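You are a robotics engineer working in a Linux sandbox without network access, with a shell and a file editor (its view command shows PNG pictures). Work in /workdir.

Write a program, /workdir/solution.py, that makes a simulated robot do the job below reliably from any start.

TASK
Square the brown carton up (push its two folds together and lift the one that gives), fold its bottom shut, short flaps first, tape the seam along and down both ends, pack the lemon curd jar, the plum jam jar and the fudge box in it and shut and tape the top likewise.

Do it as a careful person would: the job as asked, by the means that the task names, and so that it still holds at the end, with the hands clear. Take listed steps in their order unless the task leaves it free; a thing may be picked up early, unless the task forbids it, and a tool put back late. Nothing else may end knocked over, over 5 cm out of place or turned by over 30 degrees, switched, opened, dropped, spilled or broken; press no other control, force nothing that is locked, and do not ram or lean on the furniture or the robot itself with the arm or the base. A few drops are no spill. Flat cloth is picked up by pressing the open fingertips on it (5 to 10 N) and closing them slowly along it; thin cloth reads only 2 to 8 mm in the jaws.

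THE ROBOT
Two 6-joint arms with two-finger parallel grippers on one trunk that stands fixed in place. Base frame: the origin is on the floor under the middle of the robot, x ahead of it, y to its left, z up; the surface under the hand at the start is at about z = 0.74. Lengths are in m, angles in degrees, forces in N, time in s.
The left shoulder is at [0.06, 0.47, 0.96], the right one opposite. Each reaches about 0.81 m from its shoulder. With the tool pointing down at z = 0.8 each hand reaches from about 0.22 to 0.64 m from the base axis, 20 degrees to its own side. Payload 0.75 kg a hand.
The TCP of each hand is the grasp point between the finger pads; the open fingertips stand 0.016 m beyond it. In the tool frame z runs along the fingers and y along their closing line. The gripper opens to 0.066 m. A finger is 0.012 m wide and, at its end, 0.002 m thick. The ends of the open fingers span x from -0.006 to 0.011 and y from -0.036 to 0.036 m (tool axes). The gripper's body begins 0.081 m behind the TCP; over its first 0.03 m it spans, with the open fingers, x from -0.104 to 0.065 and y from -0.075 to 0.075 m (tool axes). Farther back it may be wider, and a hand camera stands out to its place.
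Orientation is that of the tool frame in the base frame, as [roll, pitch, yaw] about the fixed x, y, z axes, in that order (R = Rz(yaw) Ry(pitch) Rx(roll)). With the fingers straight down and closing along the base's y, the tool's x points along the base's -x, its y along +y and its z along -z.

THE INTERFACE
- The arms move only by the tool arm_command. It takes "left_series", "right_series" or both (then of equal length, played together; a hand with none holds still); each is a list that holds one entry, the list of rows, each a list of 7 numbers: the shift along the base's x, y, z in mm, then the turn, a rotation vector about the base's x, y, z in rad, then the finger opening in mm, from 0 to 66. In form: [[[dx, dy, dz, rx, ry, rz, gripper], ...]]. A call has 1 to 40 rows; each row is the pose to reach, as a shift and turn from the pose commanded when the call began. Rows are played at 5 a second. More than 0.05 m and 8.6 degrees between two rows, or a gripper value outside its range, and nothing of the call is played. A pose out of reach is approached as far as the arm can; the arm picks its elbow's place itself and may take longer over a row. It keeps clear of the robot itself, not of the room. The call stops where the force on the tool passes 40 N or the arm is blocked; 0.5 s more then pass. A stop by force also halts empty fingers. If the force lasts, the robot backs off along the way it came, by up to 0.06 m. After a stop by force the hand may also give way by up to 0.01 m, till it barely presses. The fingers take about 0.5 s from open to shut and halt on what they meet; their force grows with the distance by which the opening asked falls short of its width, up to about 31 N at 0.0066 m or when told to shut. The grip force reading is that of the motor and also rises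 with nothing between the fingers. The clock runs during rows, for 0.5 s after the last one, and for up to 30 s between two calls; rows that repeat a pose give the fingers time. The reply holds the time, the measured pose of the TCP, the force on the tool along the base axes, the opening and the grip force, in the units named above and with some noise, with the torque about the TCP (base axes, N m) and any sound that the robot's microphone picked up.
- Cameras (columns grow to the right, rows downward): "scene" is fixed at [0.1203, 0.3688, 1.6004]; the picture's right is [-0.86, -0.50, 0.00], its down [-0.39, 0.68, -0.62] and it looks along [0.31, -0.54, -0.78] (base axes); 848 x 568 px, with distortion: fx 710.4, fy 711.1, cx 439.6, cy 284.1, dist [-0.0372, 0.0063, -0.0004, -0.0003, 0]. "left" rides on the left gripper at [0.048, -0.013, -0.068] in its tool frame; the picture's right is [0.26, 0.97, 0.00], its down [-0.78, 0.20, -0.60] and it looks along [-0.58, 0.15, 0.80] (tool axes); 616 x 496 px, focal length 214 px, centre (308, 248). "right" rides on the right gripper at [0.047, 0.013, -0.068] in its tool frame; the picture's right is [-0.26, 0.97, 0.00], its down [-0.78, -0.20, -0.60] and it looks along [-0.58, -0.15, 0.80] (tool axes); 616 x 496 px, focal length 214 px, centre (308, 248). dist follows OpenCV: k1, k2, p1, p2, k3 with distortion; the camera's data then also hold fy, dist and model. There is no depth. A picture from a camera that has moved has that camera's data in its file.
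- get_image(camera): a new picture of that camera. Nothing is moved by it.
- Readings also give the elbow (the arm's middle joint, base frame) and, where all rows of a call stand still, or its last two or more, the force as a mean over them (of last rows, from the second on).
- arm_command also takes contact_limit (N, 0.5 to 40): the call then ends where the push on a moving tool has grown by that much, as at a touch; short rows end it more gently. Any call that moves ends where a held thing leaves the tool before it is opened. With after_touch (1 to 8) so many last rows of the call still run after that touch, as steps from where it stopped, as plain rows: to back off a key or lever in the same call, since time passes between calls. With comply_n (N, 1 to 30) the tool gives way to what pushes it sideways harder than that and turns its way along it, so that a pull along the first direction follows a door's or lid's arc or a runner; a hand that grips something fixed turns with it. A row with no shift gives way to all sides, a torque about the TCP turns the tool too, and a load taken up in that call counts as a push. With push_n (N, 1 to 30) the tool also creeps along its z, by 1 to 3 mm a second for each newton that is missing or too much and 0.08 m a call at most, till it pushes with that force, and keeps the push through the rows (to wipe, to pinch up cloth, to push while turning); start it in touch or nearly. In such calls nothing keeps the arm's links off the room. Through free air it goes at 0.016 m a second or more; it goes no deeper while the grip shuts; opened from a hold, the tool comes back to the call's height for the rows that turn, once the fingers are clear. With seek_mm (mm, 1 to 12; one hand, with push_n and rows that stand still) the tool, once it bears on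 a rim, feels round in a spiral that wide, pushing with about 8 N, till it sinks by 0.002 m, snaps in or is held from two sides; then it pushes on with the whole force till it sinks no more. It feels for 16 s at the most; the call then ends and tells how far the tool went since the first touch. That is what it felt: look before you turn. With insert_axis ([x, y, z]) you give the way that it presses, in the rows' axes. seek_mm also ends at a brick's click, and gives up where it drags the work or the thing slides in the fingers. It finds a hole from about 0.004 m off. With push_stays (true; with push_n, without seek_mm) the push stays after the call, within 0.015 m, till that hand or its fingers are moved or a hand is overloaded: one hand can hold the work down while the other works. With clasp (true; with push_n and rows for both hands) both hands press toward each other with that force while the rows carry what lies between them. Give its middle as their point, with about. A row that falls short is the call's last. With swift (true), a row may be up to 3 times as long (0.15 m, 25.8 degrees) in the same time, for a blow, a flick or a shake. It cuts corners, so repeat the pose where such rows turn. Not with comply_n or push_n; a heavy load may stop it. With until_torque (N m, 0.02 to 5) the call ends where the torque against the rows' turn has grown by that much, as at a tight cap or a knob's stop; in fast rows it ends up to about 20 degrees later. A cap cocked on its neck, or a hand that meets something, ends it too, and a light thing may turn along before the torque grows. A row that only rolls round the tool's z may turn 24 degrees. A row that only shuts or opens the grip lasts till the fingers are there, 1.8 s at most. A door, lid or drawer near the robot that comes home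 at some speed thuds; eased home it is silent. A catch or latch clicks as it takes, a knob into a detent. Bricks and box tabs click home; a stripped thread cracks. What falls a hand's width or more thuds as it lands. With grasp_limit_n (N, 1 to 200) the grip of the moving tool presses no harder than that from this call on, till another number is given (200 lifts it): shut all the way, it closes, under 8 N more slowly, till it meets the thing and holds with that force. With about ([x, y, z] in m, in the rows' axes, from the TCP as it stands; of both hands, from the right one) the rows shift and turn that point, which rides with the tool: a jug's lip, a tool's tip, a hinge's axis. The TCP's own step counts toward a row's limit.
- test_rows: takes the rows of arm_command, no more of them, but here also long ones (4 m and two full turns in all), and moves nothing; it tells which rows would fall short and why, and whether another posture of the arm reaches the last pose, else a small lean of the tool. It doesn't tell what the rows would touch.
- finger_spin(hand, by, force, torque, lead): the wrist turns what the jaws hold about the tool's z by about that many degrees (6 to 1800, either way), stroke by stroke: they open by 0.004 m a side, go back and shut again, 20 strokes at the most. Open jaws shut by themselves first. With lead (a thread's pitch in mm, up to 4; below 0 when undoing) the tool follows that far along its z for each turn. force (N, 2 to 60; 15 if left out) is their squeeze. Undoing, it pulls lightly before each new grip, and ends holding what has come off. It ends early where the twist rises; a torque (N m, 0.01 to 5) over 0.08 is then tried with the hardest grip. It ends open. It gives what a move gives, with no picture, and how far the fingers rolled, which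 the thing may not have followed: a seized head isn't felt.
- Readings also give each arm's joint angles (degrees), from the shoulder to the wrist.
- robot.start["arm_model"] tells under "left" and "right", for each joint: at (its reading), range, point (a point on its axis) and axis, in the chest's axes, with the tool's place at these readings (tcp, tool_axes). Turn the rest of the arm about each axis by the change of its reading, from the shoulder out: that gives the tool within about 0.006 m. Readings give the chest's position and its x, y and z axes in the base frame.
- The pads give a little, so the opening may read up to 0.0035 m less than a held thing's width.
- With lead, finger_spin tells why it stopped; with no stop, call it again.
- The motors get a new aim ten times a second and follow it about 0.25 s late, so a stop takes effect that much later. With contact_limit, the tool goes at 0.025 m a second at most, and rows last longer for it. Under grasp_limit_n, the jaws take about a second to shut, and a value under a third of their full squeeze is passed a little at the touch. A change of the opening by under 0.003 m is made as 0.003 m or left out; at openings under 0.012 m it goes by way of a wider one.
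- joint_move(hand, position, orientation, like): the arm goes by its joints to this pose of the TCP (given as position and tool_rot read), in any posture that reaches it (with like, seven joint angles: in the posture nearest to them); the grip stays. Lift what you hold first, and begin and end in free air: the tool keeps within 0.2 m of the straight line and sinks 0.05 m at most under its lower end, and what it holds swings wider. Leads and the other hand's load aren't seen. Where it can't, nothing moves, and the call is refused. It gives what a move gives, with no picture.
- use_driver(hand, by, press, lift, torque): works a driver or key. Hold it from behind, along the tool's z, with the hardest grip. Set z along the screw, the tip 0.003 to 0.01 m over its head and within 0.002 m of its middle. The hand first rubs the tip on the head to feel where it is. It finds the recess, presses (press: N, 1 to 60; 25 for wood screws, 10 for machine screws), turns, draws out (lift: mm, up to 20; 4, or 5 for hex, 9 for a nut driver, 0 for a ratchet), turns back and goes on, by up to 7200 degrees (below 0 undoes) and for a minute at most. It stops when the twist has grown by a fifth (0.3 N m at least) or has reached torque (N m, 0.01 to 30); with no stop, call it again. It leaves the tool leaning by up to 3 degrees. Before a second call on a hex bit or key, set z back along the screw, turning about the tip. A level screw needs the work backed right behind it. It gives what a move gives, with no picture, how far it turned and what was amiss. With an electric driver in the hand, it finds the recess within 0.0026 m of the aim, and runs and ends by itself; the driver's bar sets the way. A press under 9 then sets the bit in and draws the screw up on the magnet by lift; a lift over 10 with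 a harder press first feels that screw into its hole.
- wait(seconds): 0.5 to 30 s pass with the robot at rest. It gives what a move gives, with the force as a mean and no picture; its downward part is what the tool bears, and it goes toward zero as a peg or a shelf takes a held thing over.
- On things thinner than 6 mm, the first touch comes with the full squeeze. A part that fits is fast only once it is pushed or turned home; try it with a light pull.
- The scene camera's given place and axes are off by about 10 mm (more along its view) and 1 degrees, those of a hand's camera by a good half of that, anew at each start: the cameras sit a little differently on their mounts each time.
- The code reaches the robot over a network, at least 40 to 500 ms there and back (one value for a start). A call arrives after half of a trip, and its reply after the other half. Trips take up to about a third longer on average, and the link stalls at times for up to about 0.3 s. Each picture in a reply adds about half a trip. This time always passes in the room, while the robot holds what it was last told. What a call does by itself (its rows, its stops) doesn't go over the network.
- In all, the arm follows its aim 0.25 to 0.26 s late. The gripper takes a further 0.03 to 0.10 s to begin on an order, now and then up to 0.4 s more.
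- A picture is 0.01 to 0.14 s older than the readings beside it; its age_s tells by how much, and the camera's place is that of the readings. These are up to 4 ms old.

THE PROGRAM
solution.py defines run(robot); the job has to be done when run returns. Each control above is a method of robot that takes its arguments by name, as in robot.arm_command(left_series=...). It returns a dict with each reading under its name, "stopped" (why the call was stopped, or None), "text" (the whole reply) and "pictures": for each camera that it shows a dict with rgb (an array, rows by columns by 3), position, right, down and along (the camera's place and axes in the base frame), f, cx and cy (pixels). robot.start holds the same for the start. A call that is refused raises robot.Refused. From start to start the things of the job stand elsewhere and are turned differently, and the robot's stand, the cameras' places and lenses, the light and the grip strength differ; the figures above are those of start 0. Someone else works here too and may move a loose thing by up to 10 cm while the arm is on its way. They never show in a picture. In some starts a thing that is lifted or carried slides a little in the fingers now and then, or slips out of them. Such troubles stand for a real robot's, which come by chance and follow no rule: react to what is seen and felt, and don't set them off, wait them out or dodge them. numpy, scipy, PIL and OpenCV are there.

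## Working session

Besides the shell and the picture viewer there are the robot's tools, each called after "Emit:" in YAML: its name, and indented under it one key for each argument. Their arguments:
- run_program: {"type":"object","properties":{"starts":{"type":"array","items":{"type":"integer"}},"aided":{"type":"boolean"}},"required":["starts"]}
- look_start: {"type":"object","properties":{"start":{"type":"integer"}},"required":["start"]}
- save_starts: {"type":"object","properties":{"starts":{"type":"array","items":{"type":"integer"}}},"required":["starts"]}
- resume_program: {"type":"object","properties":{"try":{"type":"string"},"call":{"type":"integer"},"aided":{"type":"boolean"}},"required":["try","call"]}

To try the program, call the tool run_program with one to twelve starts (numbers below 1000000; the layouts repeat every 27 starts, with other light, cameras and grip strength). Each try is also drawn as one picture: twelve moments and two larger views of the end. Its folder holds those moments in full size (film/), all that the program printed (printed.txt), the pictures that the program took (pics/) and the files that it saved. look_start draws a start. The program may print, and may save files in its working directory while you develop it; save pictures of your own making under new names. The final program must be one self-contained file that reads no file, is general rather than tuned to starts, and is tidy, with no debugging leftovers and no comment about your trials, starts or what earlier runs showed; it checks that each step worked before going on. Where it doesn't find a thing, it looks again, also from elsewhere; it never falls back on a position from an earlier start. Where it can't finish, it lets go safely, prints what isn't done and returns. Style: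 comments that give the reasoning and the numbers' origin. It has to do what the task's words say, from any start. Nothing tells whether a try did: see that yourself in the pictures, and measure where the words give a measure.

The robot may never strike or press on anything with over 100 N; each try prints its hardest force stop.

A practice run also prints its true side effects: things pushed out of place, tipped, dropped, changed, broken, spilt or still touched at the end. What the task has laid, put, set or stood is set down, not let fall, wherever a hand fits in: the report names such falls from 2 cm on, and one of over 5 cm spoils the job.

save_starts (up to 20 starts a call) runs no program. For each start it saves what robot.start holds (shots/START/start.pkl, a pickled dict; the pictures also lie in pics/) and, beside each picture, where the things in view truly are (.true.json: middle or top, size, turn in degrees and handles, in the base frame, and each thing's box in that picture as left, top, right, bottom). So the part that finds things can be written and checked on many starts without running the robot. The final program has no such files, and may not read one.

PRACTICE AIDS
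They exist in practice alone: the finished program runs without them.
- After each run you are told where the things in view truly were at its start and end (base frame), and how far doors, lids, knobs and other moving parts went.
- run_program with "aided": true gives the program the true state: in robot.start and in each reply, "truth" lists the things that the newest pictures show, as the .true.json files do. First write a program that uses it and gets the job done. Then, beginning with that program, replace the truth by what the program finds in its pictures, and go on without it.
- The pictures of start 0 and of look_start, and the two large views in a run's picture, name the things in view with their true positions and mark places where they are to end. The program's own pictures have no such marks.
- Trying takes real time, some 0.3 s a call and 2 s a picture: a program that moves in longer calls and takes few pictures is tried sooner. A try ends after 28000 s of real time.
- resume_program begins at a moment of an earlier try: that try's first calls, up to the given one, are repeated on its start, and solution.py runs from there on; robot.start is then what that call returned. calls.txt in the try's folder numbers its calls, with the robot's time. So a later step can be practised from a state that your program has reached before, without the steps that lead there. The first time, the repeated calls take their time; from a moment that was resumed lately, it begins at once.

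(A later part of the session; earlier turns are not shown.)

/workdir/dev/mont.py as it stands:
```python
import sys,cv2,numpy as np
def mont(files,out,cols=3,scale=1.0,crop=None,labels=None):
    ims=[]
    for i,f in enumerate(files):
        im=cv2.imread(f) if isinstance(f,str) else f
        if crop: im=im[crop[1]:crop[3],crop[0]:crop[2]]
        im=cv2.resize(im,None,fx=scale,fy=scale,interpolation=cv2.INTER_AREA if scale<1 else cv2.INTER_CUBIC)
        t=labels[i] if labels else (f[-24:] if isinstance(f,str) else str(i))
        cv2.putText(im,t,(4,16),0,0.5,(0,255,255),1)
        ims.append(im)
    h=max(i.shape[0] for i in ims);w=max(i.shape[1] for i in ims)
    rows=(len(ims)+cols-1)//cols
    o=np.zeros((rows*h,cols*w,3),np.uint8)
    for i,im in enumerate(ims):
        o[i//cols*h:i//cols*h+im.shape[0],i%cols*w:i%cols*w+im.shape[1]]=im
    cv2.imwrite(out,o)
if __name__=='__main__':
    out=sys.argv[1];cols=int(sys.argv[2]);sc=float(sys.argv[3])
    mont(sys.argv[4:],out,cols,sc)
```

```bash
cd /workdir; cat src/c_things.py src/g1_goods.py src/g5_job.py
```

```text
# ---------------------------------------------------------------- the things

# The carton, from hinge to hinge, and the height of its upper long hinges when it stands on its
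# top flaps or on its taped bottom. The short flaps hinge one thickness of card lower.
LENGTH, WIDTH, WALL, FLAP, CARD = 0.21, 0.15, 0.096, 0.076, 0.0035
SLOTS = 0.001, 0.006    # how much narrower than their walls the long and the short flaps are
BOTTOM_UP, UPRIGHT = 0.9125, 0.837
SHORT_MOMENT, LONG_MOMENT = 0.14, 0.22    # N m to fold a flap, from the wrists' readings
# For each good: where the TCP sets it down in the carton, along and across, how far the tool is
# tipped, and how far it is then slid toward the near end.
PACKING = {"fudge box": (-0.046, 0, 26, 0),
           "first jar": (0.014, 0.034, 0, 0.026), "second jar": (0.014, -0.034, 0, 0.026)}
JAR, FUDGE, GUN_HEIGHT = (0.053, 0.053, 0.064), (0.09, 0.05, 0.035), TABLE + 0.029
LYING_JAR = JAR[::-1]    # a jar that has fallen over; its x runs toward the lid
FUDGE_GRIP = 10    # N: the card box bears about 25 N, less than the fingers' full squeeze
# The gun's axes: x from handle to roller, z up as it lies on the table, from its middle.
GUN_GRIP, ROLLER = np.array([-0.05, -0.0174, -0.004]), np.array([0.141, -0.05, 0])
ROLL, ROLLER_RADIUS, TAPE = (0.0305, 0.009), 0.0125, 0.048
GUN_WEIGHT, PAD_STIFFNESS = 5, 14    # N, and N m/rad with which the pads resist its twisting


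class Thing:
    """A rigid thing: where its middle is and how it is turned."""

    def __init__(self, centre, axes, size=(0, 0, 0)):
        self.size = np.array(size, float)
        self.move_to(centre, axes)

    def move_to(self, centre, axes):
        """`axes` is a rotation matrix, or the yaw of a thing that is level."""
        self.centre = np.array(centre, float)
        self.axes = about(Z, axes) if np.isscalar(axes) else axes
        self.yaw = yaw_of(self.axes[:, 0])
        self.u, self.n = heading(self.yaw), heading(self.yaw + 90)
        self.values = *self.centre[:2], self.yaw

    @property
    def lying(self):
        return int(tuple(self.size) == LYING_JAR)

    def turn_from(self, other):
        return wrap(self.yaw - other.yaw)

    def toward(self, goal, share):
        """The thing part of the way to a goal."""
        return Thing(self.centre + share * (goal.centre - self.centre), self.yaw + share * goal.turn_from(self))

    def carry(self, before, pose):
        """Where a pose goes when it rides along from the thing `before` to this one."""
        turn = self.axes @ about(Y, 90 * (self.lying - before.lying)) @ before.axes.T
        return self.centre + turn @ (pose[0] - before.centre), turn @ pose[1]


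class Good(Thing):
    @property
    def round(self):
        return self.size[0] == self.size[1]

    @property
    def width(self):
        return self.size[1]

    @property
    def top(self):
        return self.centre[2] + self.size[2] / 2

    @property
    def packed(self):
        return self.top - self.size[2] > TABLE + CARD

    def closing_yaws(self):
        return range(0, 180, 15) if self.round else [self.yaw + 90]

    def grip_height(self, tilt):
        """Near its top, so that the hand stays high in the carton; a lying jar at its axis."""
        return self.centre[2] if self.lying else self.top - 0.008 - 0.00015 * abs(tilt)

    def turn_from(self, other):
        return 0 if self.round else wrap(self.yaw - other.yaw, 180)


class Carton(Thing):
    """Its centre is on the table, under the middle of its four walls."""

    state, angle, flaps = "flat", 2, (0, 0, 0, 0)

    def expect(self, state, centre, yaw):
        """Takes note of what a step should have done; the next look tells whether it did."""
        self.state = state
        self.move_to(centre, yaw)

    def distance(self, place):
        """How far a place on the table is from the flat blank."""
        local = self.axes.T @ (level(place) - level(self.centre))
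        return np.linalg.norm(np.maximum(np.abs(local) - ((LENGTH + WIDTH) / 2, WALL / 2 + FLAP, 0), 0))




# ---------------------------------------------------------------- the work

CLEAR = 0.99    # fingertips at this height pass over the carton with its flaps up
# Out of the other arm's way, with the fingers down.
REST = {hand: (np.array([0.30, 0.42 * side, 1.04]), frame(-Z, Y), 66) for hand, side in SIDE.items()}
# Where the carton stands while both hands crease the bottom's short flaps.
CREASING_PLACE = np.array([0.41, -0.08, 0])
# Where it stands for taping and packing. With the seam at this yaw the right arm stays short
# of its full stretch and of its straight wrist all along the strip.
WORK_PLACE, WORK_YAW = np.array([0.39, -0.08, 0]), -22


class Worker:
    def __init__(self, arms, eyes):
        self.arms, self.eyes = arms, eyes

    def make_way(self, hand):
        """Takes the other hand to its own side."""
        other = "left" if hand == "right" else "right"
        if self.arms.aim(other)[0][1] * SIDE[other] < 0.35:
            self.arms.swing(**{other: REST[other]})


def hand_outline():
    """Points on the open gripper, in tool axes: fingers, their rail, the camera and its mount."""
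    points = []
    for z, x, y in ((0.016, 0.011, 0.036), (-0.015, 0.019, 0.049), (-0.045, 0.027, 0.062),
                    (-0.065, 0.027, 0.075)):
        points += [(a * x, b * y, z) for a in (-1, 0, 1) for b in (-1, 1)]
    for x, z in ((0.06, -0.065), (-0.06, -0.09), (-0.115, -0.09), (-0.115, -0.13)):
        points += [(x, y, z) for y in (-0.03, 0, 0.03)]
    return np.array(points)


def clearance(pose, others):
    """How far the gripper stays from the table and the other goods."""
    points = pose[0] + hand_outline() @ pose[1].T
    gaps = [points[6:, 2].min() - TABLE]
    for other in others:
        local = np.abs((points - other.centre) @ other.axes) - other.size / 2
        gaps.append(np.linalg.norm(np.maximum(local, 0), axis=1).min())
    return min(gaps)


class Packer(Worker):
    """Moves the goods: first out of the way, later into the carton."""

    taken = None    # the hand that holds a good, and the pose that it took it in
    leftmost = 0

    def others(self, name):
        return [good for key, good in self.eyes.goods.items() if key != name]

    def best_grip(self, hand, good, others, tilts=range(-70, 71, 5), offset=0):
        """The grip that has the most room and the least tilt; or None.

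        The fingers close level, across the fudge box or the jar. Tilting about the closing line
        adds reach, and so does an offset from the fudge box's middle; for that last resort less
        margin will do.
        """
        best = None
        for yaw, side, tilt in itertools.product(good.closing_yaws(), (1, -1), tilts):
            R = about(heading(yaw), tilt) @ frame(-Z, side * heading(yaw))
            point = good.centre - offset * (tuple(good.size) == FUDGE) * unit(level(R[:, 2]) + 1e-6)
            pose = level(point, good.grip_height(tilt)), R
            margin = self.arms.comfort(hand, pose, raised(pose, 0.05), raised(pose, 0.1))
            if margin < 6 - 150 * offset:
                continue
            room = clearance(pose, others)
            score = (2000 * min(room, 0.025) + 4 * min(margin, 12) - abs(tilt)
                     - abs(inverse(hand, *pose)[6]) / 20)
            if room > 0.004 and (best is None or score > best[0]):
                best = score, pose

    def best_put(self, hand, good, pose, place, size, others):
        """How a good that is held by this grip had best stand at a place, with this size along
        its axes; or None. It is turned as suits this arm and the right one, if that takes it next."""
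        choices = []
        for yaw in range(0, 360, 15):
            there = Good(level(place, TABLE + size[2] / 2), yaw, size)
            goal = there.carry(good, pose)
            margin = self.arms.comfort(hand, goal, raised(goal, 0.05), raised(goal, 0.1))
            if margin >= 8 and clearance(goal, others) > 0.004:
                wrist = np.abs(inverse(hand, *goal) - inverse(hand, *pose))[4:].sum()
                choices.append((wrist / 30 - min(margin, 15), yaw, there))
        for _, _, there in sorted(choices):
            if there.lying and hand == "right":
                # With its lid toward the shoulder, the jar is easiest to stand up.
                if there.u @ unit(level(shoulder(hand) - place)) > 0.85:
                    return there
            elif hand == "right" or self.best_grip("right", there, others, range(-40, 41, 10)):
                return there
            elif there.round:
                break
        return None

    def pick(self, hand, name, pose):
        """Takes a good and lifts it over the others. Returns the pose that the hand took it in."""
        arms, good = self.arms, self.eyes.goods[name]

        def look():
            seen = self.eyes.good(name, hand)
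            return seen.centre + pose[0] - good.centre, about(Z, seen.turn_from(good)) @ pose[1]
        self.make_way(hand)
        arms.swing(**{hand: (*raised(pose, 0.1), 66)})
        grip = look()
        arms.go(0.1, **{hand: raised(grip, 0.04)})
        # Seen from less than 0.05 m above, a lid mirrors the room and loses its colour.
        if arms.point(hand, self.eyes.mounts[hand][0])[2] > good.top + 0.05:
            grip = look()
        arms.settle(**{hand: raised(grip, 0.035)})
        arms.shift(0.08, **{hand: -0.035 * Z})
        # Friction alone leaves the hand up to 0.008 m short.
        if arms.pose(hand)[0][2] > grip[0][2] + 0.012:
            raise Trouble(f"the hand does not come down to the {name}")
        arms.settle(1, **{hand: grip})
        arms.grip(hand, 200 if good.round else FUDGE_GRIP)
        self.taken = hand, arms.pose(hand)
        self.check_held(hand, name)
        arms.go(0.1, **{hand: raised(grip, 0.11)})
        self.check_held(hand, name)
        return self.taken[1]

    def check_held(self, hand, name):
        if abs(self.arms.width(hand) - 1000 * self.eyes.goods[name].width) > 7:
            raise Trouble(f"the fingers do not hold the {name}")

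    def put(self, hand, pose):
        """Sets down what the hand holds in this pose, and lifts the hand clear."""
        arms = self.arms
        arms.swing(**{hand: raised(pose, 0.11)})
        arms.go(0.12, **{hand: raised(pose, 0.02)})
        arms.settle(1, **{hand: raised(pose, 0.02)})
        self.taken = None
        arms.set_down(hand, 0.02)
        arms.release(hand)
        arms.shift(0.12, **{hand: 0.1 * Z})

    def put_back(self):
        """After a trouble: a good that is still held goes back to where it was taken from."""
        if self.taken and self.arms.width(self.taken[0]) > 20:
            hand, pose = self.taken
            if np.linalg.norm(level(self.arms.pose(hand)[0] - pose[0])) > 0.02:
                self.arms.rise(CLEAR, [hand])
                self.arms.swing(**{hand: (level(pose[0], CLEAR), pose[1])})
                self.put(hand, pose)
            else:
                self.arms.go(0.06, **{hand: pose})
        self.taken = None

    def move_good(self, hand, name, pose, there):
        """Carries a good to a free place on the table."""
        pose = self.pick(hand, name, pose)
        pose, self.eyes.goods[name] = there.carry(self.eyes.goods[name], pose), there
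        self.put(hand, pose)
        self.eyes.good(name, hand)

    def handover_places(self, name):
        """Free places beside the carton, the nearest to the right arm first. The table reaches
        0.04 m past x = 0.33 and y = 0.085, and as far left as any good has stood."""
        places = [np.array([x, y, 0]) for x in np.arange(0.33, 0.5, 0.02)
                  for y in np.arange(max(0.085, self.leftmost - 0.01), -0.08, -0.02)]
        free = [place for place in places if self.eyes.carton.distance(place) > 0.055
                and all(np.linalg.norm(level(other.centre) - place) > 0.1 for other in self.others(name))]
        return sorted(free, key=lambda place: np.linalg.norm(place - shoulder("right")))

    def plan_move(self, name, stores, offset):
        """The hand, the grip and the place for a good's next move toward the store; or None.

        A jar that has fallen over is stood up by a grip that leans over its lid by about half of
        the quarter turn. Where no arm can take it so, it is first moved as it lies.
        """
        good, others = self.eyes.goods[name], self.others(name)
        stores = [store for store in stores if all(np.linalg.norm(level(other.centre) - store) > 0.08 for other in others)]
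        ways = [([tilt], JAR) for tilt in (35, 45, 55) if good.lying] + [(range(-70, 71, 5), good.size)]
        for (tilts, size), hand in itertools.product(ways, ("right", "left")):
            pose = self.best_grip(hand, good, others, tilts, offset)
            for place in () if not pose else stores if hand == "right" else self.handover_places(name):
                there = self.best_put(hand, good, pose, place, size, others)
                if there:
                    return hand, name, pose, there
        return None

    def clear_goods(self):
        """Stands the goods beyond the gun, where the right hand can take them from above."""
        goods = self.eyes.goods
        self.leftmost = max(self.leftmost, *(good.centre[1] for good in goods.values()))
        beyond = self.eyes.gun.centre[1] - 0.2
        stores = [np.array([x, beyond - y, 0]) for x, y in ((0.36, 0.11), (0.47, 0), (0.36, 0))]

        def stored(good):
            return good.packed or good.centre[1] < beyond + 0.1 and not good.lying and self.best_grip("right", good, [], [0])
        for _ in range(10):
            waiting = sorted((name for name, good in goods.items() if not stored(good)),
                             key=lambda name: np.linalg.norm(goods[name].centre - shoulder("right")))
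            if not waiting:
                return
            plans = (self.plan_move(name, stores, offset) for offset in (0, 0.015, 0.03) for name in waiting)
            plan = next(filter(None, plans), None)
            if not plan:
                break
            self.move_good(*plan)
        raise Trouble("no hand can take the " + " or the ".join(waiting))

    def pack(self, name):
        """Puts a good in its place in the carton, with the fingers closing along its length.

        The fudge box goes across the near end, tipped so that the gripper's rail stays inside
        the flaps. The jars come down well clear of it, and are then slid up to it, out of the
        far flap's sweep.
        """
        arms, eyes = self.arms, self.eyes
        good = eyes.goods[name]
        pose = self.best_grip("right", good, self.others(name), [0])
        if not pose:
            raise Trouble(f"the right hand cannot take the {name} from above")
        depth = self.pick("right", name, pose)[0][2] - TABLE
        along, aside, tip, slide = PACKING[name]

        def goal():
            box = eyes.carton
            R = about(box.n, tip) @ frame(-Z, -box.u)
            height = depth * cosd(tip) + good.width / 2 * sind(tip)
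            return level(box.centre, TABLE + 2 * CARD + height) + along * box.u + aside * box.n, R

        def lookout():
            return level(eyes.carton.centre, CLEAR + 0.02), frame(-Z, -eyes.carton.u)
        arms.swing(right=swung("right", lookout(), -10))
        arms.swing(right=lookout())
        eyes.box("spread", "right")
        arms.go(0.12, right=[raised(goal(), 0.17), raised(goal(), 0.11)])
        arms.settle(right=raised(goal(), 0.11))
        self.check_held("right", name)
        arms.shift(0.08, right=-0.07 * Z)
        arms.set_down("right", 0.04)
        if arms.pose("right")[0][2] > goal()[0][2] + 0.015:
            raise Trouble(f"the {name} does not come down to the carton's floor")
        if slide:
            arms.shift(0.05, right=0.008 * Z - slide * eyes.carton.u)
            arms.set_down("right", 0.006)
        self.taken, there = None, arms.pose("right")
        eyes.goods[name] = Good(level(there[0], good.centre[2] + 2 * CARD), eyes.carton.yaw + 90, good.size)
        arms.release("right", 1000 * good.width + 8)
        arms.go(0.1, right=[raised(there, 0.1), raised(there, 0.17), (*lookout(), 66)])
        eyes.good(name, "right", TABLE + 2 * CARD)


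class Job:
    """Takes the step that the carton's state calls for, until it is packed and taped. After a
    trouble it lets go, looks over the table, and goes on from the state that it then sees."""

    def __init__(self, robot):
        self.arms = arms = Arms(robot)
        self.eyes = eyes = Eyes(arms)
        self.packer, self.former, self.taper = Packer(arms, eyes), Former(arms, eyes), Taper(arms, eyes)
        self.openings = itertools.cycle((11, 9, 14))    # a blank that stays flat is pushed higher or lower
        self.taped = {}    # for each seam that has been taped, whether its strip was seen to be whole

    def open_carton(self):
        self.packer.clear_goods()
        self.eyes.look_for_gun()
        self.former.slide_flat()
        self.former.square_up(next(self.openings))

    def close_bottom(self):
        self.former.turn_to_work_place()
        self.taper.shut_bottom()

    def tape_bottom(self):
        if "bottom" not in self.taped:
            self.taped["bottom"] = self.taper.tape(BOTTOM_UP)
        self.former.stand_on_end()

    def pack_and_close(self):
        self.packer.clear_goods()
        for name in PACKING:
            if not self.eyes.goods[name].packed:
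                self.packer.pack(name)
        self.taper.shut_top()

    def tape_top(self):
        self.taped["top"] = self.taper.tape(UPRIGHT)

    def steps(self):
        """For each state of the carton, in their order: the next step and what it is for."""
        former, taper = self.former, self.taper
        return {"flat": (self.open_carton, "square the carton up"),
                "lying": (former.stand_bottom_up, "shut its bottom"),
                "bottom up": (taper.crease_bottom, "shut its bottom"),
                "creased": (self.close_bottom, "shut its bottom"),
                "bottom ajar": (taper.shut_bottom, "shut its bottom"),
                "bottom shut": (self.tape_bottom, "tape its bottom and turn it over"),
                "on end": (former.stand_upright, "pack it"),
                "upright": (taper.spread_long_flaps, "pack it"),
                "spread": (self.pack_and_close, "pack it"),
                "half shut": (taper.shut_top, "shut its top"),
                "shut": (self.tape_top, "tape its top")}

    def let_go(self):
        """Sets down what the hands hold, and draws them back and up."""
        arms = self.arms
        self.packer.put_back()
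        if self.taper.has_gun:
            self.taper.put_gun_away()
        for hand in SIDE:
            if arms.holding[hand]:
                arms.release(hand)
        arms.shift(0.08, **{hand: -0.04 * arms.aim(hand)[1][:, 2] for hand in SIDE if arms.aim(hand)[0][2] < CLEAR})
        arms.rise(CLEAR + 0.04)

    def work(self):
        eyes, state = self.eyes, "flat"
        for troubles in range(10):
            try:
                if troubles:
                    self.let_go()
                if eyes.surveyed:
                    eyes.look_over(sorted({state, eyes.carton.state}))
                else:
                    eyes.survey()
                while "top" not in self.taped:
                    state = eyes.carton.state
                    self.steps()[state][0]()
                break
            except Trouble as trouble:
                print("Trouble:", trouble)
        with contextlib.suppress(Trouble):
            self.let_go()
            self.arms.swing(**REST)
        self.report(state)

    def report(self, state):
        if "top" not in self.taped:
            rest = itertools.dropwhile(lambda step: step[0] != state, self.steps().items())
            print("Not done:", ", ".join(dict.fromkeys(aim for _, (_, aim) in rest)))
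        for seam, whole in self.taped.items():
            print(f"The {seam} is taped" + ("." if whole else ", but its strip is not seen to be whole."))


def run(robot):
    Job(robot).work()
```

```bash
cd /workdir; cat src/a_head.py src/b_arms.py; cat dev/off.py
```

```text
"""Square up a flat carton, tape its bottom, pack three goods, and tape its top.

The order of work:
  1. The goods wait on the free table beyond the tape gun, so that both hands have room.
  2. The flat carton is slid to where both arms reach its folds, and squared up.
  3. It is stood bottom up; the bottom is shut, short flaps first, and taped.
  4. It is turned over and packed; the top is shut and taped, and the gun is put back.

Lengths are in m, angles in degrees, forces in N and finger openings in mm. A pose is
(position, rotation matrix). For the carton, u runs along its length and n = Z x u.
"""
import contextlib
import copy
import itertools
import re

import cv2
import numpy as np
from numpy.lib.stride_tricks import sliding_window_view
from scipy.spatial.transform import Rotation

X, Y, Z = np.eye(3)
TABLE = 0.74
SIDE = {"left": 1, "right": -1}


class Trouble(Exception):
    """A step did not work out. Whoever catches this looks again and retries, or gives up."""


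# ---------------------------------------------------------------- geometry

def cosd(angle):
    return np.cos(np.radians(angle))


def sind(angle):
    return np.sin(np.radians(angle))


def unit(v):
    return np.asarray(v, float) / np.linalg.norm(v)


def heading(yaw):
    return np.array([cosd(yaw), sind(yaw), 0.0])


def yaw_of(v):
    return np.degrees(np.arctan2(v[1], v[0]))


def wrap(angle, period=360):
    return (angle + period / 2) % period - period / 2


def level(p, z=0.0):
    return np.array([p[0], p[1], z])


def from_vector(v):
    return cv2.Rodrigues(np.array(v, float))[0]


def to_vector(R):
    return Rotation.from_matrix(R).as_rotvec()


def about(axis, angle):
    return from_vector(unit(axis) * np.radians(angle))


def frame(z, y):
    """The tool's rotation with the fingers along z and closing as near to y as they can."""
    z = unit(z)
    y = unit(y - z * (y @ z))
    return np.column_stack([np.cross(y, z), y, z])


def slanted(ahead, dip, camera_up):
    """Fingers side by side that point along `ahead` and dip below it by an angle."""
    z = ahead * cosd(dip) - Z * sind(dip)
    return frame(z, np.cross(ahead, Z) * (1 if camera_up else -1))


# ---------------------------------------------------------------- the arms

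# The links, from robot.start["arm_model"]. The third joint does not exist on these arms.
UPPER_ARM, FOREARM, HAND = np.array([0.06, 0, 0.3]), 0.3, 0.1997
JOINTS = [0, 1, 3, 4, 5, 6]
LOW, HIGH = np.array([[-175, -104, 2, -175, -105, -175], [175, 70, 178, 175, 126, 175]])
# Joint stiffness in N m/rad, from how far the readings trail the command under known loads.
STIFFNESS = np.array([68, 140, 250, 40, 55, 5.0])
# Points on the fingertips' ends, in tool axes: their middle, their rubber pad, and their edge
# on the side away from the camera, which is slippery.
TIP, PAD, EDGE = np.array([[0.0025, 0, 0.016], [0, 0, 0.016], [-0.006, 0, 0.016]])
# The pads' ends grip card only while the fingers lean between -12 and 20 degrees off its normal.
GRIPPING = 6


def shoulder(hand):
    return np.array([0.06, 0.47 * SIDE[hand], 0.96])


def forward(hand, q):
    mirror = -SIDE[hand]
    waist = about(Z, mirror * q[0])
    forearm = waist @ about(Y, q[1] + q[3])
    R = forearm @ about(Z, mirror * q[4]) @ about(Y, q[5]) @ about(Z, mirror * q[6])
    elbow = shoulder(hand) + waist @ about(Y, q[1]) @ UPPER_ARM
    return elbow + FOREARM * forearm[:, 2] + HAND * R[:, 2], R


def inverse(hand, p, R):
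    """The joint angles for a pose, with the elbow up and the wrist bent forward."""
    w = p - HAND * R[:, 2] - shoulder(hand)
    upper = np.linalg.norm(UPPER_ARM)
    bend = (w @ w - upper ** 2 - FOREARM ** 2) / (2 * upper * FOREARM)
    if abs(bend) > 1:
        raise Trouble(f"the {hand} hand cannot reach {np.round(p, 2)}")
    elbow, offset = np.degrees(np.arccos(bend)), yaw_of(UPPER_ARM[[2, 0]])
    lift = (yaw_of([w[2], np.hypot(w[0], w[1])]) - offset
            - yaw_of([upper + FOREARM * bend, FOREARM * sind(elbow)]))
    W = (about(Z, yaw_of(w)) @ about(Y, lift + elbow + offset)).T @ R
    mirror = -SIDE[hand]
    return np.array([mirror * yaw_of(w), lift, 0, elbow + offset, mirror * yaw_of(W[:, 2]),
                     np.degrees(np.arccos(np.clip(W[2, 2], -1, 1))),
                     mirror * yaw_of([-W[2, 0], W[2, 1]])])


def jacobian(hand, p, R):
    """The shift and turn of the tool for a degree of each joint."""
    q = inverse(hand, p, R)
    nudged = [forward(hand, q + 0.01 * np.eye(7)[joint]) for joint in JOINTS]
    return np.array([np.r_[p1 - p, to_vector(R1 @ R.T)] for p1, R1 in nudged]).T / 0.01


def loaded(hand, p, R, force, moment=(0, 0, 0)):
    """The pose to command so that the soft joints push with this force when the tool is at p."""
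    q, torque = inverse(hand, p, R), np.degrees(np.r_[force, moment] @ jacobian(hand, p, R))
    q[JOINTS] += np.degrees(torque / STIFFNESS)
    return forward(hand, q)


def touching(hand, point, R, tip, force=(0, 0, 0)):
    """The pose that puts a point of the fingers on `point`, pushing with a force."""
    return loaded(hand, point - R @ tip, R, np.array(force, float))


def raised(pose, height):
    return pose[0] + height * Z, pose[1]


def swung(hand, pose, yaw):
    """The pose turned with the arm's waist, until the arm points at this yaw."""
    turn = about(Z, yaw - yaw_of(pose[0] - HAND * pose[1][:, 2] - shoulder(hand)))
    return shoulder(hand) + turn @ (pose[0] - shoulder(hand)), turn @ pose[1]


def drawn_in(hand, pose):
    """The pose, moved level toward the shoulder if that is needed to have it within easy reach."""
    wrist = pose[0] - HAND * pose[1][:, 2] - shoulder(hand)
    excess = np.linalg.norm(wrist[:2]) - np.sqrt(0.59 ** 2 - wrist[2] ** 2)
    return pose[0] - max(0, excess) * unit(level(wrist)), pose[1]


def together(steps):
    """A list of {hand: pose} as {hand: list of poses}."""
    return {hand: [step[hand] for step in steps] for hand in steps[0]}


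class Arms:
    """Moves the hands to poses in the room.

    The hands truly lie some millimetres and degrees from where they are read. Most of that is
    a constant offset of each joint, which the pictures reveal bit by bit; `error` is the rest,
    as last seen or felt. Every command makes up for both.
    """

    def __init__(self, robot):
        self.robot = robot
        self.reading = robot.start
        self.command = {hand: self.read(hand) for hand in SIDE}
        self.opening = {hand: min(66, self.width(hand)) for hand in SIDE}
        self.offsets = {hand: np.zeros(7) for hand in SIDE}
        self.error = {hand: (np.zeros(3), np.eye(3)) for hand in SIDE}
        self.holding = dict.fromkeys(SIDE, 0)    # the force that each hand was told to grip with
        self.sounds = []

    def read(self, hand):
        angles = self.reading[hand + "_tool_rot"]
        return (np.array(self.reading[hand + "_position"], float),
                Rotation.from_euler("xyz", angles, degrees=True).as_matrix())

    def width(self, hand):
        return 1000 * self.reading[hand + "_gripper_width"]

    def by_offsets(self, hand, pose):
        return forward(hand, inverse(hand, *pose) + self.offsets[hand])

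    def in_room(self, hand, pose):
        (shift, turn), (p, R) = self.error[hand], self.by_offsets(hand, pose)
        return p + shift, turn @ R

    def as_read(self, hand, pose):
        shift, turn = self.error[hand]
        return forward(hand, inverse(hand, pose[0] - shift, turn.T @ pose[1]) - self.offsets[hand])

    def comfort(self, hand, *poses):
        """The least margin of these poses, up to 30: in degrees from the joints' limits and from
        the straight wrist, where the arm stalls, and in steps of 2 mm from the arm's full stretch
        (0.606 m from shoulder to wrist). A margin of 10 is enough to work with."""
        margins = [30]
        for p, R, *_ in poses:
            margins.append((0.605 - np.linalg.norm(p - HAND * R[:, 2] - shoulder(hand))) / 0.002)
            if margins[-1] > 0:
                q = (inverse(hand, p, R) - self.offsets[hand])[JOINTS]
                margins += [q[4] - 8, *np.minimum(q - LOW, HIGH - q)]
        return min(margins)

    def correct(self, hand, miss):
        """Takes note that the hand truly is this far from where it was reckoned to be."""
        shift, turn = self.error[hand]
        self.error[hand] = shift + miss, turn

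    def pose(self, hand):
        """Where the hand has got to."""
        return self.in_room(hand, self.read(hand))

    def point(self, hand, tip):
        """Where a point of the hand, given in tool axes, has got to."""
        p, R = self.pose(hand)
        return p + R @ tip

    def aim(self, hand):
        """Where the hand was last told to go."""
        return self.in_room(hand, self.command[hand])

    def go(self, speed=0.2, turn=40, hold=0, **ways):
        """Moves the named hands in straight lines through poses, which may have the finger
        opening as a third entry. `hold` repeats the last row, to give the fingers time."""
        ways = {hand: way if isinstance(way, list) else [way] for hand, way in ways.items()}
        rows = {hand: [(*self.command[hand], self.opening[hand])] for hand in ways}
        for i in range(max(map(len, ways.values()))):
            legs = {}
            for hand, way in ways.items():
                goal, (p0, R0, opening) = way[min(i, len(way) - 1)], rows[hand][-1]
                p1, R1 = self.as_read(hand, goal)
                legs[hand] = p0, R0, p1 - p0, to_vector(R1 @ R0.T), (*goal, opening)[2]
            seconds = max(max(np.linalg.norm(leg[2]) / speed,
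                              np.degrees(np.linalg.norm(leg[3])) / turn) for leg in legs.values())
            count = max(1, int(np.ceil(5 * seconds - 1e-6)))
            for hand, (p0, R0, shift, spin, opening) in legs.items():
                rows[hand] += [(p0 + f * shift, from_vector(f * spin) @ R0, opening)
                               for f in np.arange(1, count + 1) / count]
        rows = {hand: way[1:] + way[-1:] * hold for hand, way in rows.items()}
        for first in range(0, max(map(len, rows.values())), 40):
            self.play({hand: way[first:first + 40] for hand, way in rows.items()})

    def play(self, rows, **series):
        for hand, way in rows.items():
            p0, R0 = self.command[hand]
            series[hand + "_series"] = [[np.r_[1000 * (p - p0), to_vector(R @ R0.T), opening].tolist()
                                         for p, R, opening in way]]
        try:
            self.reading = self.robot.arm_command(**series)
        except self.robot.Refused as refusal:
            raise Trouble(f"a move was refused: {refusal}")
        for hand, way in rows.items():
            self.command[hand], self.opening[hand] = way[-1][:2], way[-1][2]
        text = self.reading["text"]
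        for line in text.splitlines():
            if line.startswith("heard:"):
                self.sounds += line[6:].replace(",", " ").split()
        stop = self.reading["stopped"]
        if stop or "out of reach" in text:
            # The robot then takes the measured poses as the commanded ones.
            self.command = {hand: self.read(hand) for hand in SIDE}
            if not stop or "left the tool" not in stop or any(self.holding.values()):
                raise Trouble(stop or "a pose was out of reach")
            # Only a flap has got away from between the fingers, as it should.
            done = int(re.search(r"row (\d+)", stop)[1])
            self.play({hand: way[done:] or way[-1:] for hand, way in rows.items()})

    def swing(self, **goals):
        """Moves through free air joint by joint, which keeps clear of the straight wrist and
        of the joints' limits. The tool never dips below the lower end of its way."""
        ends = {hand: (inverse(hand, *self.aim(hand)), inverse(hand, *goal[:2]))
                for hand, goal in goals.items()}
        count = int(max(np.abs(q1 - q0).max() for q0, q1 in ends.values()) / 12) + 1
        ways = {}
        for hand, (q0, q1) in ends.items():
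            floor = min(self.aim(hand)[0][2], goals[hand][0][2])
            poses = [forward(hand, q0 + (q1 - q0) * (i + 1) / count) for i in range(count)]
            ways[hand] = [(level(p, max(p[2], floor)), R, *goals[hand][2:]) for p, R in poses]
        self.go(speed=0.245, turn=42.5, **ways)

    def settle(self, rounds=2, **goals):
        """Takes out what friction and weight leave between the command and the hand."""
        for _ in range(rounds):
            miss = {hand: goal[0] - self.pose(hand)[0] for hand, goal in goals.items()}
            if max(np.linalg.norm(m) for m in miss.values()) < 0.002:
                break
            self.go(speed=0.05, **{hand: (self.aim(hand)[0] + miss[hand], *goal[1:])
                                   for hand, goal in goals.items()})

    def shift(self, speed=0.15, **shifts):
        if shifts:
            self.go(speed, **{hand: (self.aim(hand)[0] + shift, self.aim(hand)[1])
                              for hand, shift in shifts.items()})

    def rise(self, height, hands=SIDE):
        """Lifts the hands that are below this height up to it: straight, as far as they reach."""
        ways = {}
        for hand in hands:
            p, R = self.aim(hand)
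            if p[2] < height - 0.005:
                ways[hand] = [drawn_in(hand, (level(p, z), R)) for z in np.linspace(p[2], height, 4)[1:]]
        if ways:
            self.go(0.15, **ways)

    def set_down(self, hand, height):
        """Lowers what a hand holds by about this height, until the hand no longer follows. Then it
        takes the press off, or the fingers would strike the table as they open."""
        self.shift(0.05, **{hand: (0.004 - height) * Z})
        for _ in range(4):
            before = self.pose(hand)[0][2]
            self.shift(0.04, **{hand: -0.006 * Z})
            if before - self.pose(hand)[0][2] < 0.003:
                break
        self.go(0.05, **{hand: (level(self.aim(hand)[0], self.pose(hand)[0][2]), self.aim(hand)[1])})

    def grip(self, hand, force=200):
        """Shuts the fingers, with no more than this force."""
        self.play({hand: [(*self.command[hand], 0)] * 3}, grasp_limit_n=force)
        self.holding[hand] = force

    def release(self, hand, opening=66):
        force, self.holding[hand] = self.holding[hand], 0
        self.play({hand: [(*self.command[hand], opening)] * 3})
        if 0 < force < 200:    # the limit is lifted only once the fingers are off the thing
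            self.play({hand: [(*self.command[hand], opening)]}, grasp_limit_n=200)


"""replay(run, n): runs that try's own solution.py on its recording up to call n; returns its globals"""
import os,re
def replay(run,n,src=None):
    s=open(src or f'/workdir/runs/{run}/solution.py').read(); s=re.sub(r'^RESUME=.*$',f"RESUME=('{run}',{n})",s,flags=re.M)
    g={}; os.makedirs('/tmp/mock',exist_ok=True); os.chdir('/tmp/mock')
    exec(compile(s,'solution.py','exec'),g)
    class Stub:
        start=None
        class Refused(Exception): pass
        def __getattr__(s,k):
            def f(**kw): raise SystemExit
            return f
    g['run'](Stub()); return g
```

```bash
cd /workdir; ls runs | tail -20; ls runs/083_start35/pics | head -80; cat dev/base.py | head -60; cat dev/harness.py; cat dev/spy.py
```

```text
080_start0
080_start11
080_start25
080_start4
081_start0
081_start25
081_start4
081_start7
082_start28
082_start29
082_start30
082_start32
082_start33
082_start35
082_start36
082_start37
083_start29
083_start30
083_start35
083_start36
000_left.json
000_left.png
000_right.json
000_right.png
000_scene.json
000_scene.png
002_left.json
002_left.png
003_right.json
003_right.png
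005_left.json
005_left.png
006_right.json
006_right.png
011_right.json
011_right.png
013_right.json
013_right.png
031_right.json
031_right.png
034_left.json
034_left.png
036_left.json
036_left.png
053_left.json
053_left.png
057_left.json
057_left.png
058_right.json
058_right.png
060_left.json
060_left.png
061_right.json
061_right.png
064_left.json
064_left.png
065_right.json
065_right.png
069_right.json
069_right.png
071_right.json
071_right.png
076_right.json
076_right.png
078_right.json
078_right.png
083_right.json
083_right.png
085_right.json
085_right.png
090_left.json
090_left.png
092_left.json
092_left.png
097_left.json
097_left.png
099_left.json
099_left.png
104_left.json
104_left.png
106_left.json
106_left.png
111_right.json
111_right.png
113_right.json
113_right.png
118_right.json
118_right.png
120_right.json
120_right.png
125_right.json
125_right.png
127_right.json
127_right.png
import sys,glob,pickle,json
exec(''.join(open(f).read() for f in sorted(glob.glob('/workdir/src/[a-g]*.py'))))
np.set_printoptions(precision=3, suppress=True, linewidth=200)
def layout(K):
    D={}
    for c in ('scene','left','right'):
        for t in json.load(open(f'/workdir/shots/{K}/pics/000_{c}.true.json'))['things']: D[t['name']]=t
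    return D
def recs(d):
    L=[]
    with open(f'/workdir/runs/{d}/rec.pkl','rb') as f:
        while True:
            try: L.append(pickle.load(f))
            except EOFError: return L
def looks(d):
    L=[]
    with open(f'/workdir/runs/{d}/looks.pkl','rb') as f:
        while True:
            try: L.append(pickle.load(f))
            except (EOFError,pickle.UnpicklingError): return L

# ---------------- practice harness (not part of the final program) ----------------
import pickle as _pk, builtins as _bi, traceback as _tb, os as _os
_out=open('out.txt','w',buffering=1)
def print(*a,**k): _bi.print(*a,file=_out,**k)
def _pack(r):
    r=dict(r)
    if 'pictures' in r: r['pictures']={c:dict(p,rgb=cv2.imencode('.png',p['rgb'],[cv2.IMWRITE_PNG_COMPRESSION,1])[1]) for c,p in r['pictures'].items()}
    return r
def _unpack(r):
    r=dict(r)
    if 'pictures' in r: r['pictures']={c:dict(p,rgb=cv2.imdecode(p['rgb'],1)) for c,p in r['pictures'].items()}
    return r
def _load(d):
    L=[]
    with open(d+'/rec.pkl','rb') as f:
        while True:
            try: L.append(_pk.load(f))
            except EOFError: return L
def _same(a,b):
    if isinstance(a,dict): return a.keys()==b.keys() and all(_same(a[k],b[k]) for k in a)
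    if isinstance(a,(str,bool)) or a is None: return a==b
    return np.shape(a)==np.shape(b) and np.allclose(a,b,atol=0.05)
class _Rec:
    def __init__(s,robot,resume):
        s.r=robot; s.Refused=robot.Refused; s.f=open('rec.pkl','wb'); s.n=0; s.old=[]; s.truths=[]
        s.start=robot.start
        if resume:
            s.old=_load('/workdir/runs/'+resume[0])[:resume[1]+1]; s.start=_unpack(s.old[0][2])
        _pk.dump(('start',{},_pack(s.start)),s.f)
    def __getattr__(s,name):
        def call(**kw):
            r=call0(**kw)
            if name!='get_image': s.truths=[]
            s.truths.append(r.get('truth',[])); return r
        def call0(**kw):
            s.n+=1
            if s.n<len(s.old):
                nm,k,r=s.old[s.n]
                if nm!=name: raise RuntimeError(f'replay differs at call {s.n}: {nm} / {name}')
                if not _same(k,kw): print(f'!! replay args differ at call {s.n}')
                _pk.dump((nm,k,r),s.f); s.f.flush()
                if s.n==len(s.old)-1: print('======== live from here')
                return _unpack(r)
            try: r=getattr(s.r,name)(**kw)
            except s.Refused as e:
                s.n-=1; print('REFUSED',name,e); raise
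            _pk.dump((name,kw,_pack(r)),s.f); s.f.flush()
            return r
        return call
_run=run
def run(robot):
    global REC
    REC=_Rec(robot,RESUME)
    try: _run(REC)
    except SystemExit: pass
    except Exception: print(_tb.format_exc()); _bi.print(_tb.format_exc().splitlines()[-1])
    print('END',JOB.taped,JOB.arms.reading['time'],JOB.arms.offsets)
def _methods(src):
    import ast
    src=src.split('# ---- practice stand-in')[0]
    return {(c.name,f.name):f for c in ast.parse(src).body if isinstance(c,ast.ClassDef) for f in c.body if isinstance(f,ast.FunctionDef) and not f.decorator_list}
def _chain():
    """while calls are replayed, methods that have changed since run as they were then"""
    import ast,glob
    new=_methods(''.join(open(f).read() for f in sorted(glob.glob('/workdir/src/[a-g]*.py')))); res=RESUME; lim=10**9; V=[]
    while res:
        src=open(f'/workdir/runs/{res[0]}/solution.py').read(); lim=min(lim,res[1]); V.insert(0,(lim,_methods(src)))
        res=eval(re.findall(r'^RESUME=(.*)$',src,flags=re.M)[0])
    for key in {k for _,M in V for k in M if k not in new or ast.dump(M[k])!=ast.dump(new[k])}:
        fs=[]
        for lim,M in V:
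            ns={}
            if key in M: exec(compile(ast.Module([M[key]],[]),'old','exec'),globals(),ns); fs.append((lim,ns[key[1]]))
        cls=globals()[key[0]]
        if key[1]=='__init__' or key==('Arms','play'): continue
        def make(fs,now):
            def call(*a,**k): return next((f for lim,f in fs if REC.n<lim),now or fs[-1][1])(*a,**k)
            return call
        setattr(cls,key[1],make(fs,getattr(cls,key[1],None)))
if RESUME: _chain()
# ---- practice stand-in: seeing by truth, while collecting pictures
from scipy.optimize import least_squares
import pickle
np.set_printoptions(precision=3, suppress=True, linewidth=200)
def _T(L,name):
    for t in L:
        if t['name']==name: return t
def true_box(L):
    t=_T(L,'brown carton inside'); W={n:_T(L,'brown carton'+n) for n in ('',' back wall',' left wall',' right wall')}
    P={k:np.array(w['centre']) for k,w in W.items() if w}
    if ' left wall' in P and ' right wall' in P: d=P[' right wall']-P[' left wall']; c=(P[' right wall']+P[' left wall'])/2; yaw=yaw_of(d)
    elif '' in P and ' back wall' in P: c=(P['']+P[' back wall'])/2; yaw=W['']['yaw']
    elif t: c=np.array(t['top']); yaw=t['yaw']
    else: return None
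    return c,yaw
def true_flat(L):
    t=_T(L,'brown carton')
    if t: return np.array(t['centre']),t['yaw']
    t=_T(L,'brown carton inside'); return level(np.array(t['top'])+0.042*heading(t['yaw']+90),0.742),t['yaw']
def true_gun(L,guess):
    t=_T(L,'red tape gun')
    if t is None: return None
    c=np.array(t['centre']); hd=np.array(t['handles'][0])
    def res(v):
        G=from_vector(v)@guess
        return np.r_[(c+G@[-0.093,-0.0174,0]-hd)*2000,np.degrees(np.arccos(G[2,2]))-t['tilt'],np.hypot(G[0,0],G[1,0])*wrap(yaw_of(G[:,0])-t['yaw']),v*0.5]
    return c,from_vector(least_squares(res,np.zeros(3)).x)@guess
def true_state(L):
    o=''
    for t in L:
        n=t['name']
        if n=='brown carton': o+=f"C{t['centre']} y{t['yaw']:.0f} t{t['tilt']} "
        elif 'now' in t and abs(t['now'])>1 and ('flap' in n or 'left wall' in n): o+=''.join(w[0] for w in n.split()[2:])+f"={t['now']:.0f} "
    return o

# ---- practice tracing
import inspect,os
TRACE=set()
_init=Job.__init__
def _ini(s,robot):
    global JOB; JOB=s; _init(s,robot)
Job.__init__=_ini
def _stack(): return [f for f in inspect.stack(0) if isinstance(f.frame.f_locals.get('self'),(Worker,Job))]
def _truth():
    L=[]
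    for T in REC.truths[::-1]: L+=[t for t in T if not _T(L,t['name'])]
    return L
def _draw(view,layers):
    im=np.clip(view.rgb[:,:,::-1]*1.2,0,255).astype(np.uint8).copy()
    for colour,parts,hid in layers:
      mixes,normals=view.outline(parts+hid,len(parts))
      if len(mixes):
        px=view.pixels(view.local(mixes@np.vstack(parts+hid))); miss,plain=view.edges(colour,px,normals,3)
        for p,m,pl in zip(px,miss,plain):
            cv2.circle(im,tuple(np.round(p*16).astype(int)),18,(0,255,0) if abs(m)<2.5 else (0,0,255) if pl else (255,128,0),-1,cv2.LINE_AA,4)
    return im
_match=Eyes.match
def _spy(shape,guess,spread,views,*a):
    f=_match(shape,guess,spread,views,*a); st=inspect.stack(0); fn=[x.function for x in st[1:5]]; lc={}
    for x in st[1:5][::-1]: lc.update(x.frame.f_locals)
    tag='carton' if 'match_carton' in fn else 'good' if 'find_good' in fn else 'gun' if 'find_gun' in fn else fn[0]
    sub=lc['state'] if tag=='carton' else lc['name'] if tag=='good' else ''; L=_truth(); o=''
    g=f or max((Fit(shape,guess,spread,views,r) for r in (14,30,60)),key=lambda f:f.score); v=g.values
    try:
        if tag=='carton':
            W={n:_T(L,'brown carton'+n) for n in ('',' back wall',' left wall',' right wall')}; P={k:np.array(w['centre']) for k,w in W.items() if w}
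            c=(P['']+P[' back wall'])/2 if '' in P and ' back wall' in P else (P[' right wall']+P[' left wall'])/2
            yaw=yaw_of(P['']-P[' back wall'])+90 if sub=='on end' else yaw_of(P[' right wall']-P[' left wall']) if ' left wall' in P and ' right wall' in P else W['']['yaw']
            o=f"d{np.round(1000*(v[:2]-c[:2])).astype(int)} {wrap(v[2]-yaw,180):.1f} ang {np.round(v[3:]).astype(int)} | "+true_state(L)
        elif tag in('good','gun'):
            t=min((t for t in L if (sub[-3:] or 'gun') in t['name']),key=lambda t:np.linalg.norm(t['centre'][:2]-v[:2]))
            o=f"d{np.round(1000*(v[:2]-t['centre'][:2])).astype(int)} {0 if 'jar' in sub else wrap(v[2]-t['yaw'],180):.0f} tilt {t['tilt']} z {t['centre'][2]}"
    except Exception: pass
    print(f"[{REC.n}] {'look' if f else 'NO'} {tag} {sub} {''.join(x.hand[0] for x in views)} s{g.score:.2f} u{g.surprise:.0f}",np.round(v[:3],3) if tag in('carton','good','gun') else np.round(v*1000).astype(int),o)
    if 'pics' in TRACE or not f or f.score<0.75:
        os.makedirs('fit',exist_ok=True)
        cv2.imwrite(f"fit/{REC.n:03d}_{tag}_{sub.replace(' ','')}.jpg",np.hstack([_draw(x,shape(v)) for x in g.views[-6:]]))
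    return f
Eyes.match=staticmethod(_spy)
_play=Arms.play
def _traced(s,rows,**kw):
    st=_stack(); names=[f.function for f in st]; k=len(s.sounds)
    try: _play(s,rows,**kw)
    except Trouble as e:
        print(f'[{REC.n}] TROUBLE in',names[:3],st[0].lineno if st else '',e); raise
    finally:
        r=s.reading; L=r.get('truth',[]); T=JOB.taper
        if 'roll' in names[:1] and 'rolls' in TRACE:
            p,R=s.pose('right'); g=true_gun(L,R@JOB.eyes.gun_grip[1]); b=true_box(L); lc=st[0].frame.f_locals
            o=f"[{REC.n}] {[round(float(lc[k])*m) for k,m in (('along',1e3),('height',1e3),('lean',1),('push',1),('press',1))]} est {np.round(T.roller()*1000).astype(int)}"
            if g and b:
                A=about(Z,JOB.eyes.carton.yaw+wrap(b[1]-JOB.eyes.carton.yaw,180))
                o+=f" true {np.round(A.T@(g[0]+g[1]@ROLLER-level(b[0],T.top))*1000).astype(int)} lean {np.degrees(np.arctan2(g[1][:,0]@A[:,0],-g[1][2,0])):.0f} box {np.round(A.T@(b[0]-JOB.eyes.carton.centre)*1000)[:2].astype(int)}"
            print(o,f"M {JOB.eyes.carton.n@r['right_moment']:.2f} q6 {r['right_joint angles'][5]:.0f}",*s.sounds[k:])
        elif TRACE&set(names):
            o=f"[{REC.n}] {names[0]}:{st[0].lineno} "
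            for h in rows: o+=f"{h[0]} {np.round(s.pose(h)[0]*1000).astype(int)} e{np.round((s.read(h)[0]-s.command[h][0])*1000).astype(int)} F{np.round(r[h+'_wrist_force']).astype(int)} w{s.width(h):.0f} "
            print(o,true_state(L),*s.sounds[k:])
        elif s.sounds[k:]: print(f'[{REC.n}] heard',names[:2],*s.sounds[k:])
Arms.play=_traced
_strip=Eyes.strip
def _sp(s,top,*a):
    v=_strip(s,top,0.08); d=''.join('.123456789#'[int(x*10+0.001)] for x in v)
    print(f'[{REC.n}] STRIP near',d[20:28][::-1],d[:20],d[28:],'far')
    if 'stop' in TRACE: raise SystemExit
    return np.r_[v[:24],v[28:32]]
Eyes.strip=_sp
```

```bash
cd /workdir; P=runs/083_start35/pics; python3 dev/mont.py v/m1.png 3 0.8 $P/057_left.png $P/060_left.png $P/069_right.png $P/071_right.png $P/078_right.png $P/085_right.png $P/090_left.png $P/092_left.png $P/106_left.png; cat runs/083_start35/out.txt | tail -40
```

```text
[6] look carton flat lrlrlr s0.98 u11 [  0.396  -0.237 -90.064] 
[6] look gun  lrlrlr s0.92 u24 [ 0.493 -0.552 27.469] d[-7 10] -1 tilt 0 z 0.769
[6] look good fudge box lrlrlr s0.97 u1 [ 0.599  0.033 32.14 ] d[-2 -1] 0 tilt 0 z 0.757
[6] look good first jar lrlrlr s0.92 u11 [0.431 0.018 0.   ] d[-2 -1] 0 tilt 0 z 0.772
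[6] look good second jar lrlrlr s0.95 u7 [0.433 0.111 0.   ] d[1 4] 0 tilt 0 z 0.772
[9] look good fudge box r s0.92 u0 [ 0.598  0.029 31.768] d[-3 -5] -0 tilt 0 z 0.757
[9] look good second jar r s0.73 u0 [0.429 0.107 0.   ] d[-3  0] 0 tilt 0 z 0.772
[9] look good first jar r s0.87 u2 [ 0.43   0.017 15.   ] d[-3 -2] 0 tilt 0 z 0.772
[11] look good fudge box r s0.86 u1 [ 0.601  0.028 31.913] d[ 0 -6] -0 tilt 0 z 0.757
[11] look good second jar r s0.83 u1 [0.432 0.107 0.   ] d[0 0] 0 tilt 0 z 0.772
[11] look good first jar r s0.87 u0 [ 0.431  0.014 15.   ] d[-2 -5] 0 tilt 0 z 0.772
LAID first jar right [ 0.42  -0.782  0.   ] 90 45
[28] look good fudge box l s0.92 u4 [ 0.596  0.031 32.378] d[-5 -3] 0 tilt 0 z 0.757
[28] look good second jar l s0.87 u1 [0.427 0.104 0.   ] d[-5 -3] 0 tilt 0 z 0.772
[30] look good fudge box l s0.90 u3 [ 0.596  0.03  32.601] d[-5 -4] 1 tilt 0 z 0.757
[30] look good second jar l s0.87 u0 [0.426 0.104 0.   ] d[-6 -3] 0 tilt 0 z 0.772
LAID second jar left [0.33  0.005 0.   ] 180 45
END {} 178.2 {'left': array([-1.14 , -0.718,  0.   ,  0.269,  3.188,  2.268, -2.416]), 'right': array([-0.004, -0.959,  0.   ,  0.79 , -0.886,  0.847, -1.14 ])}
```

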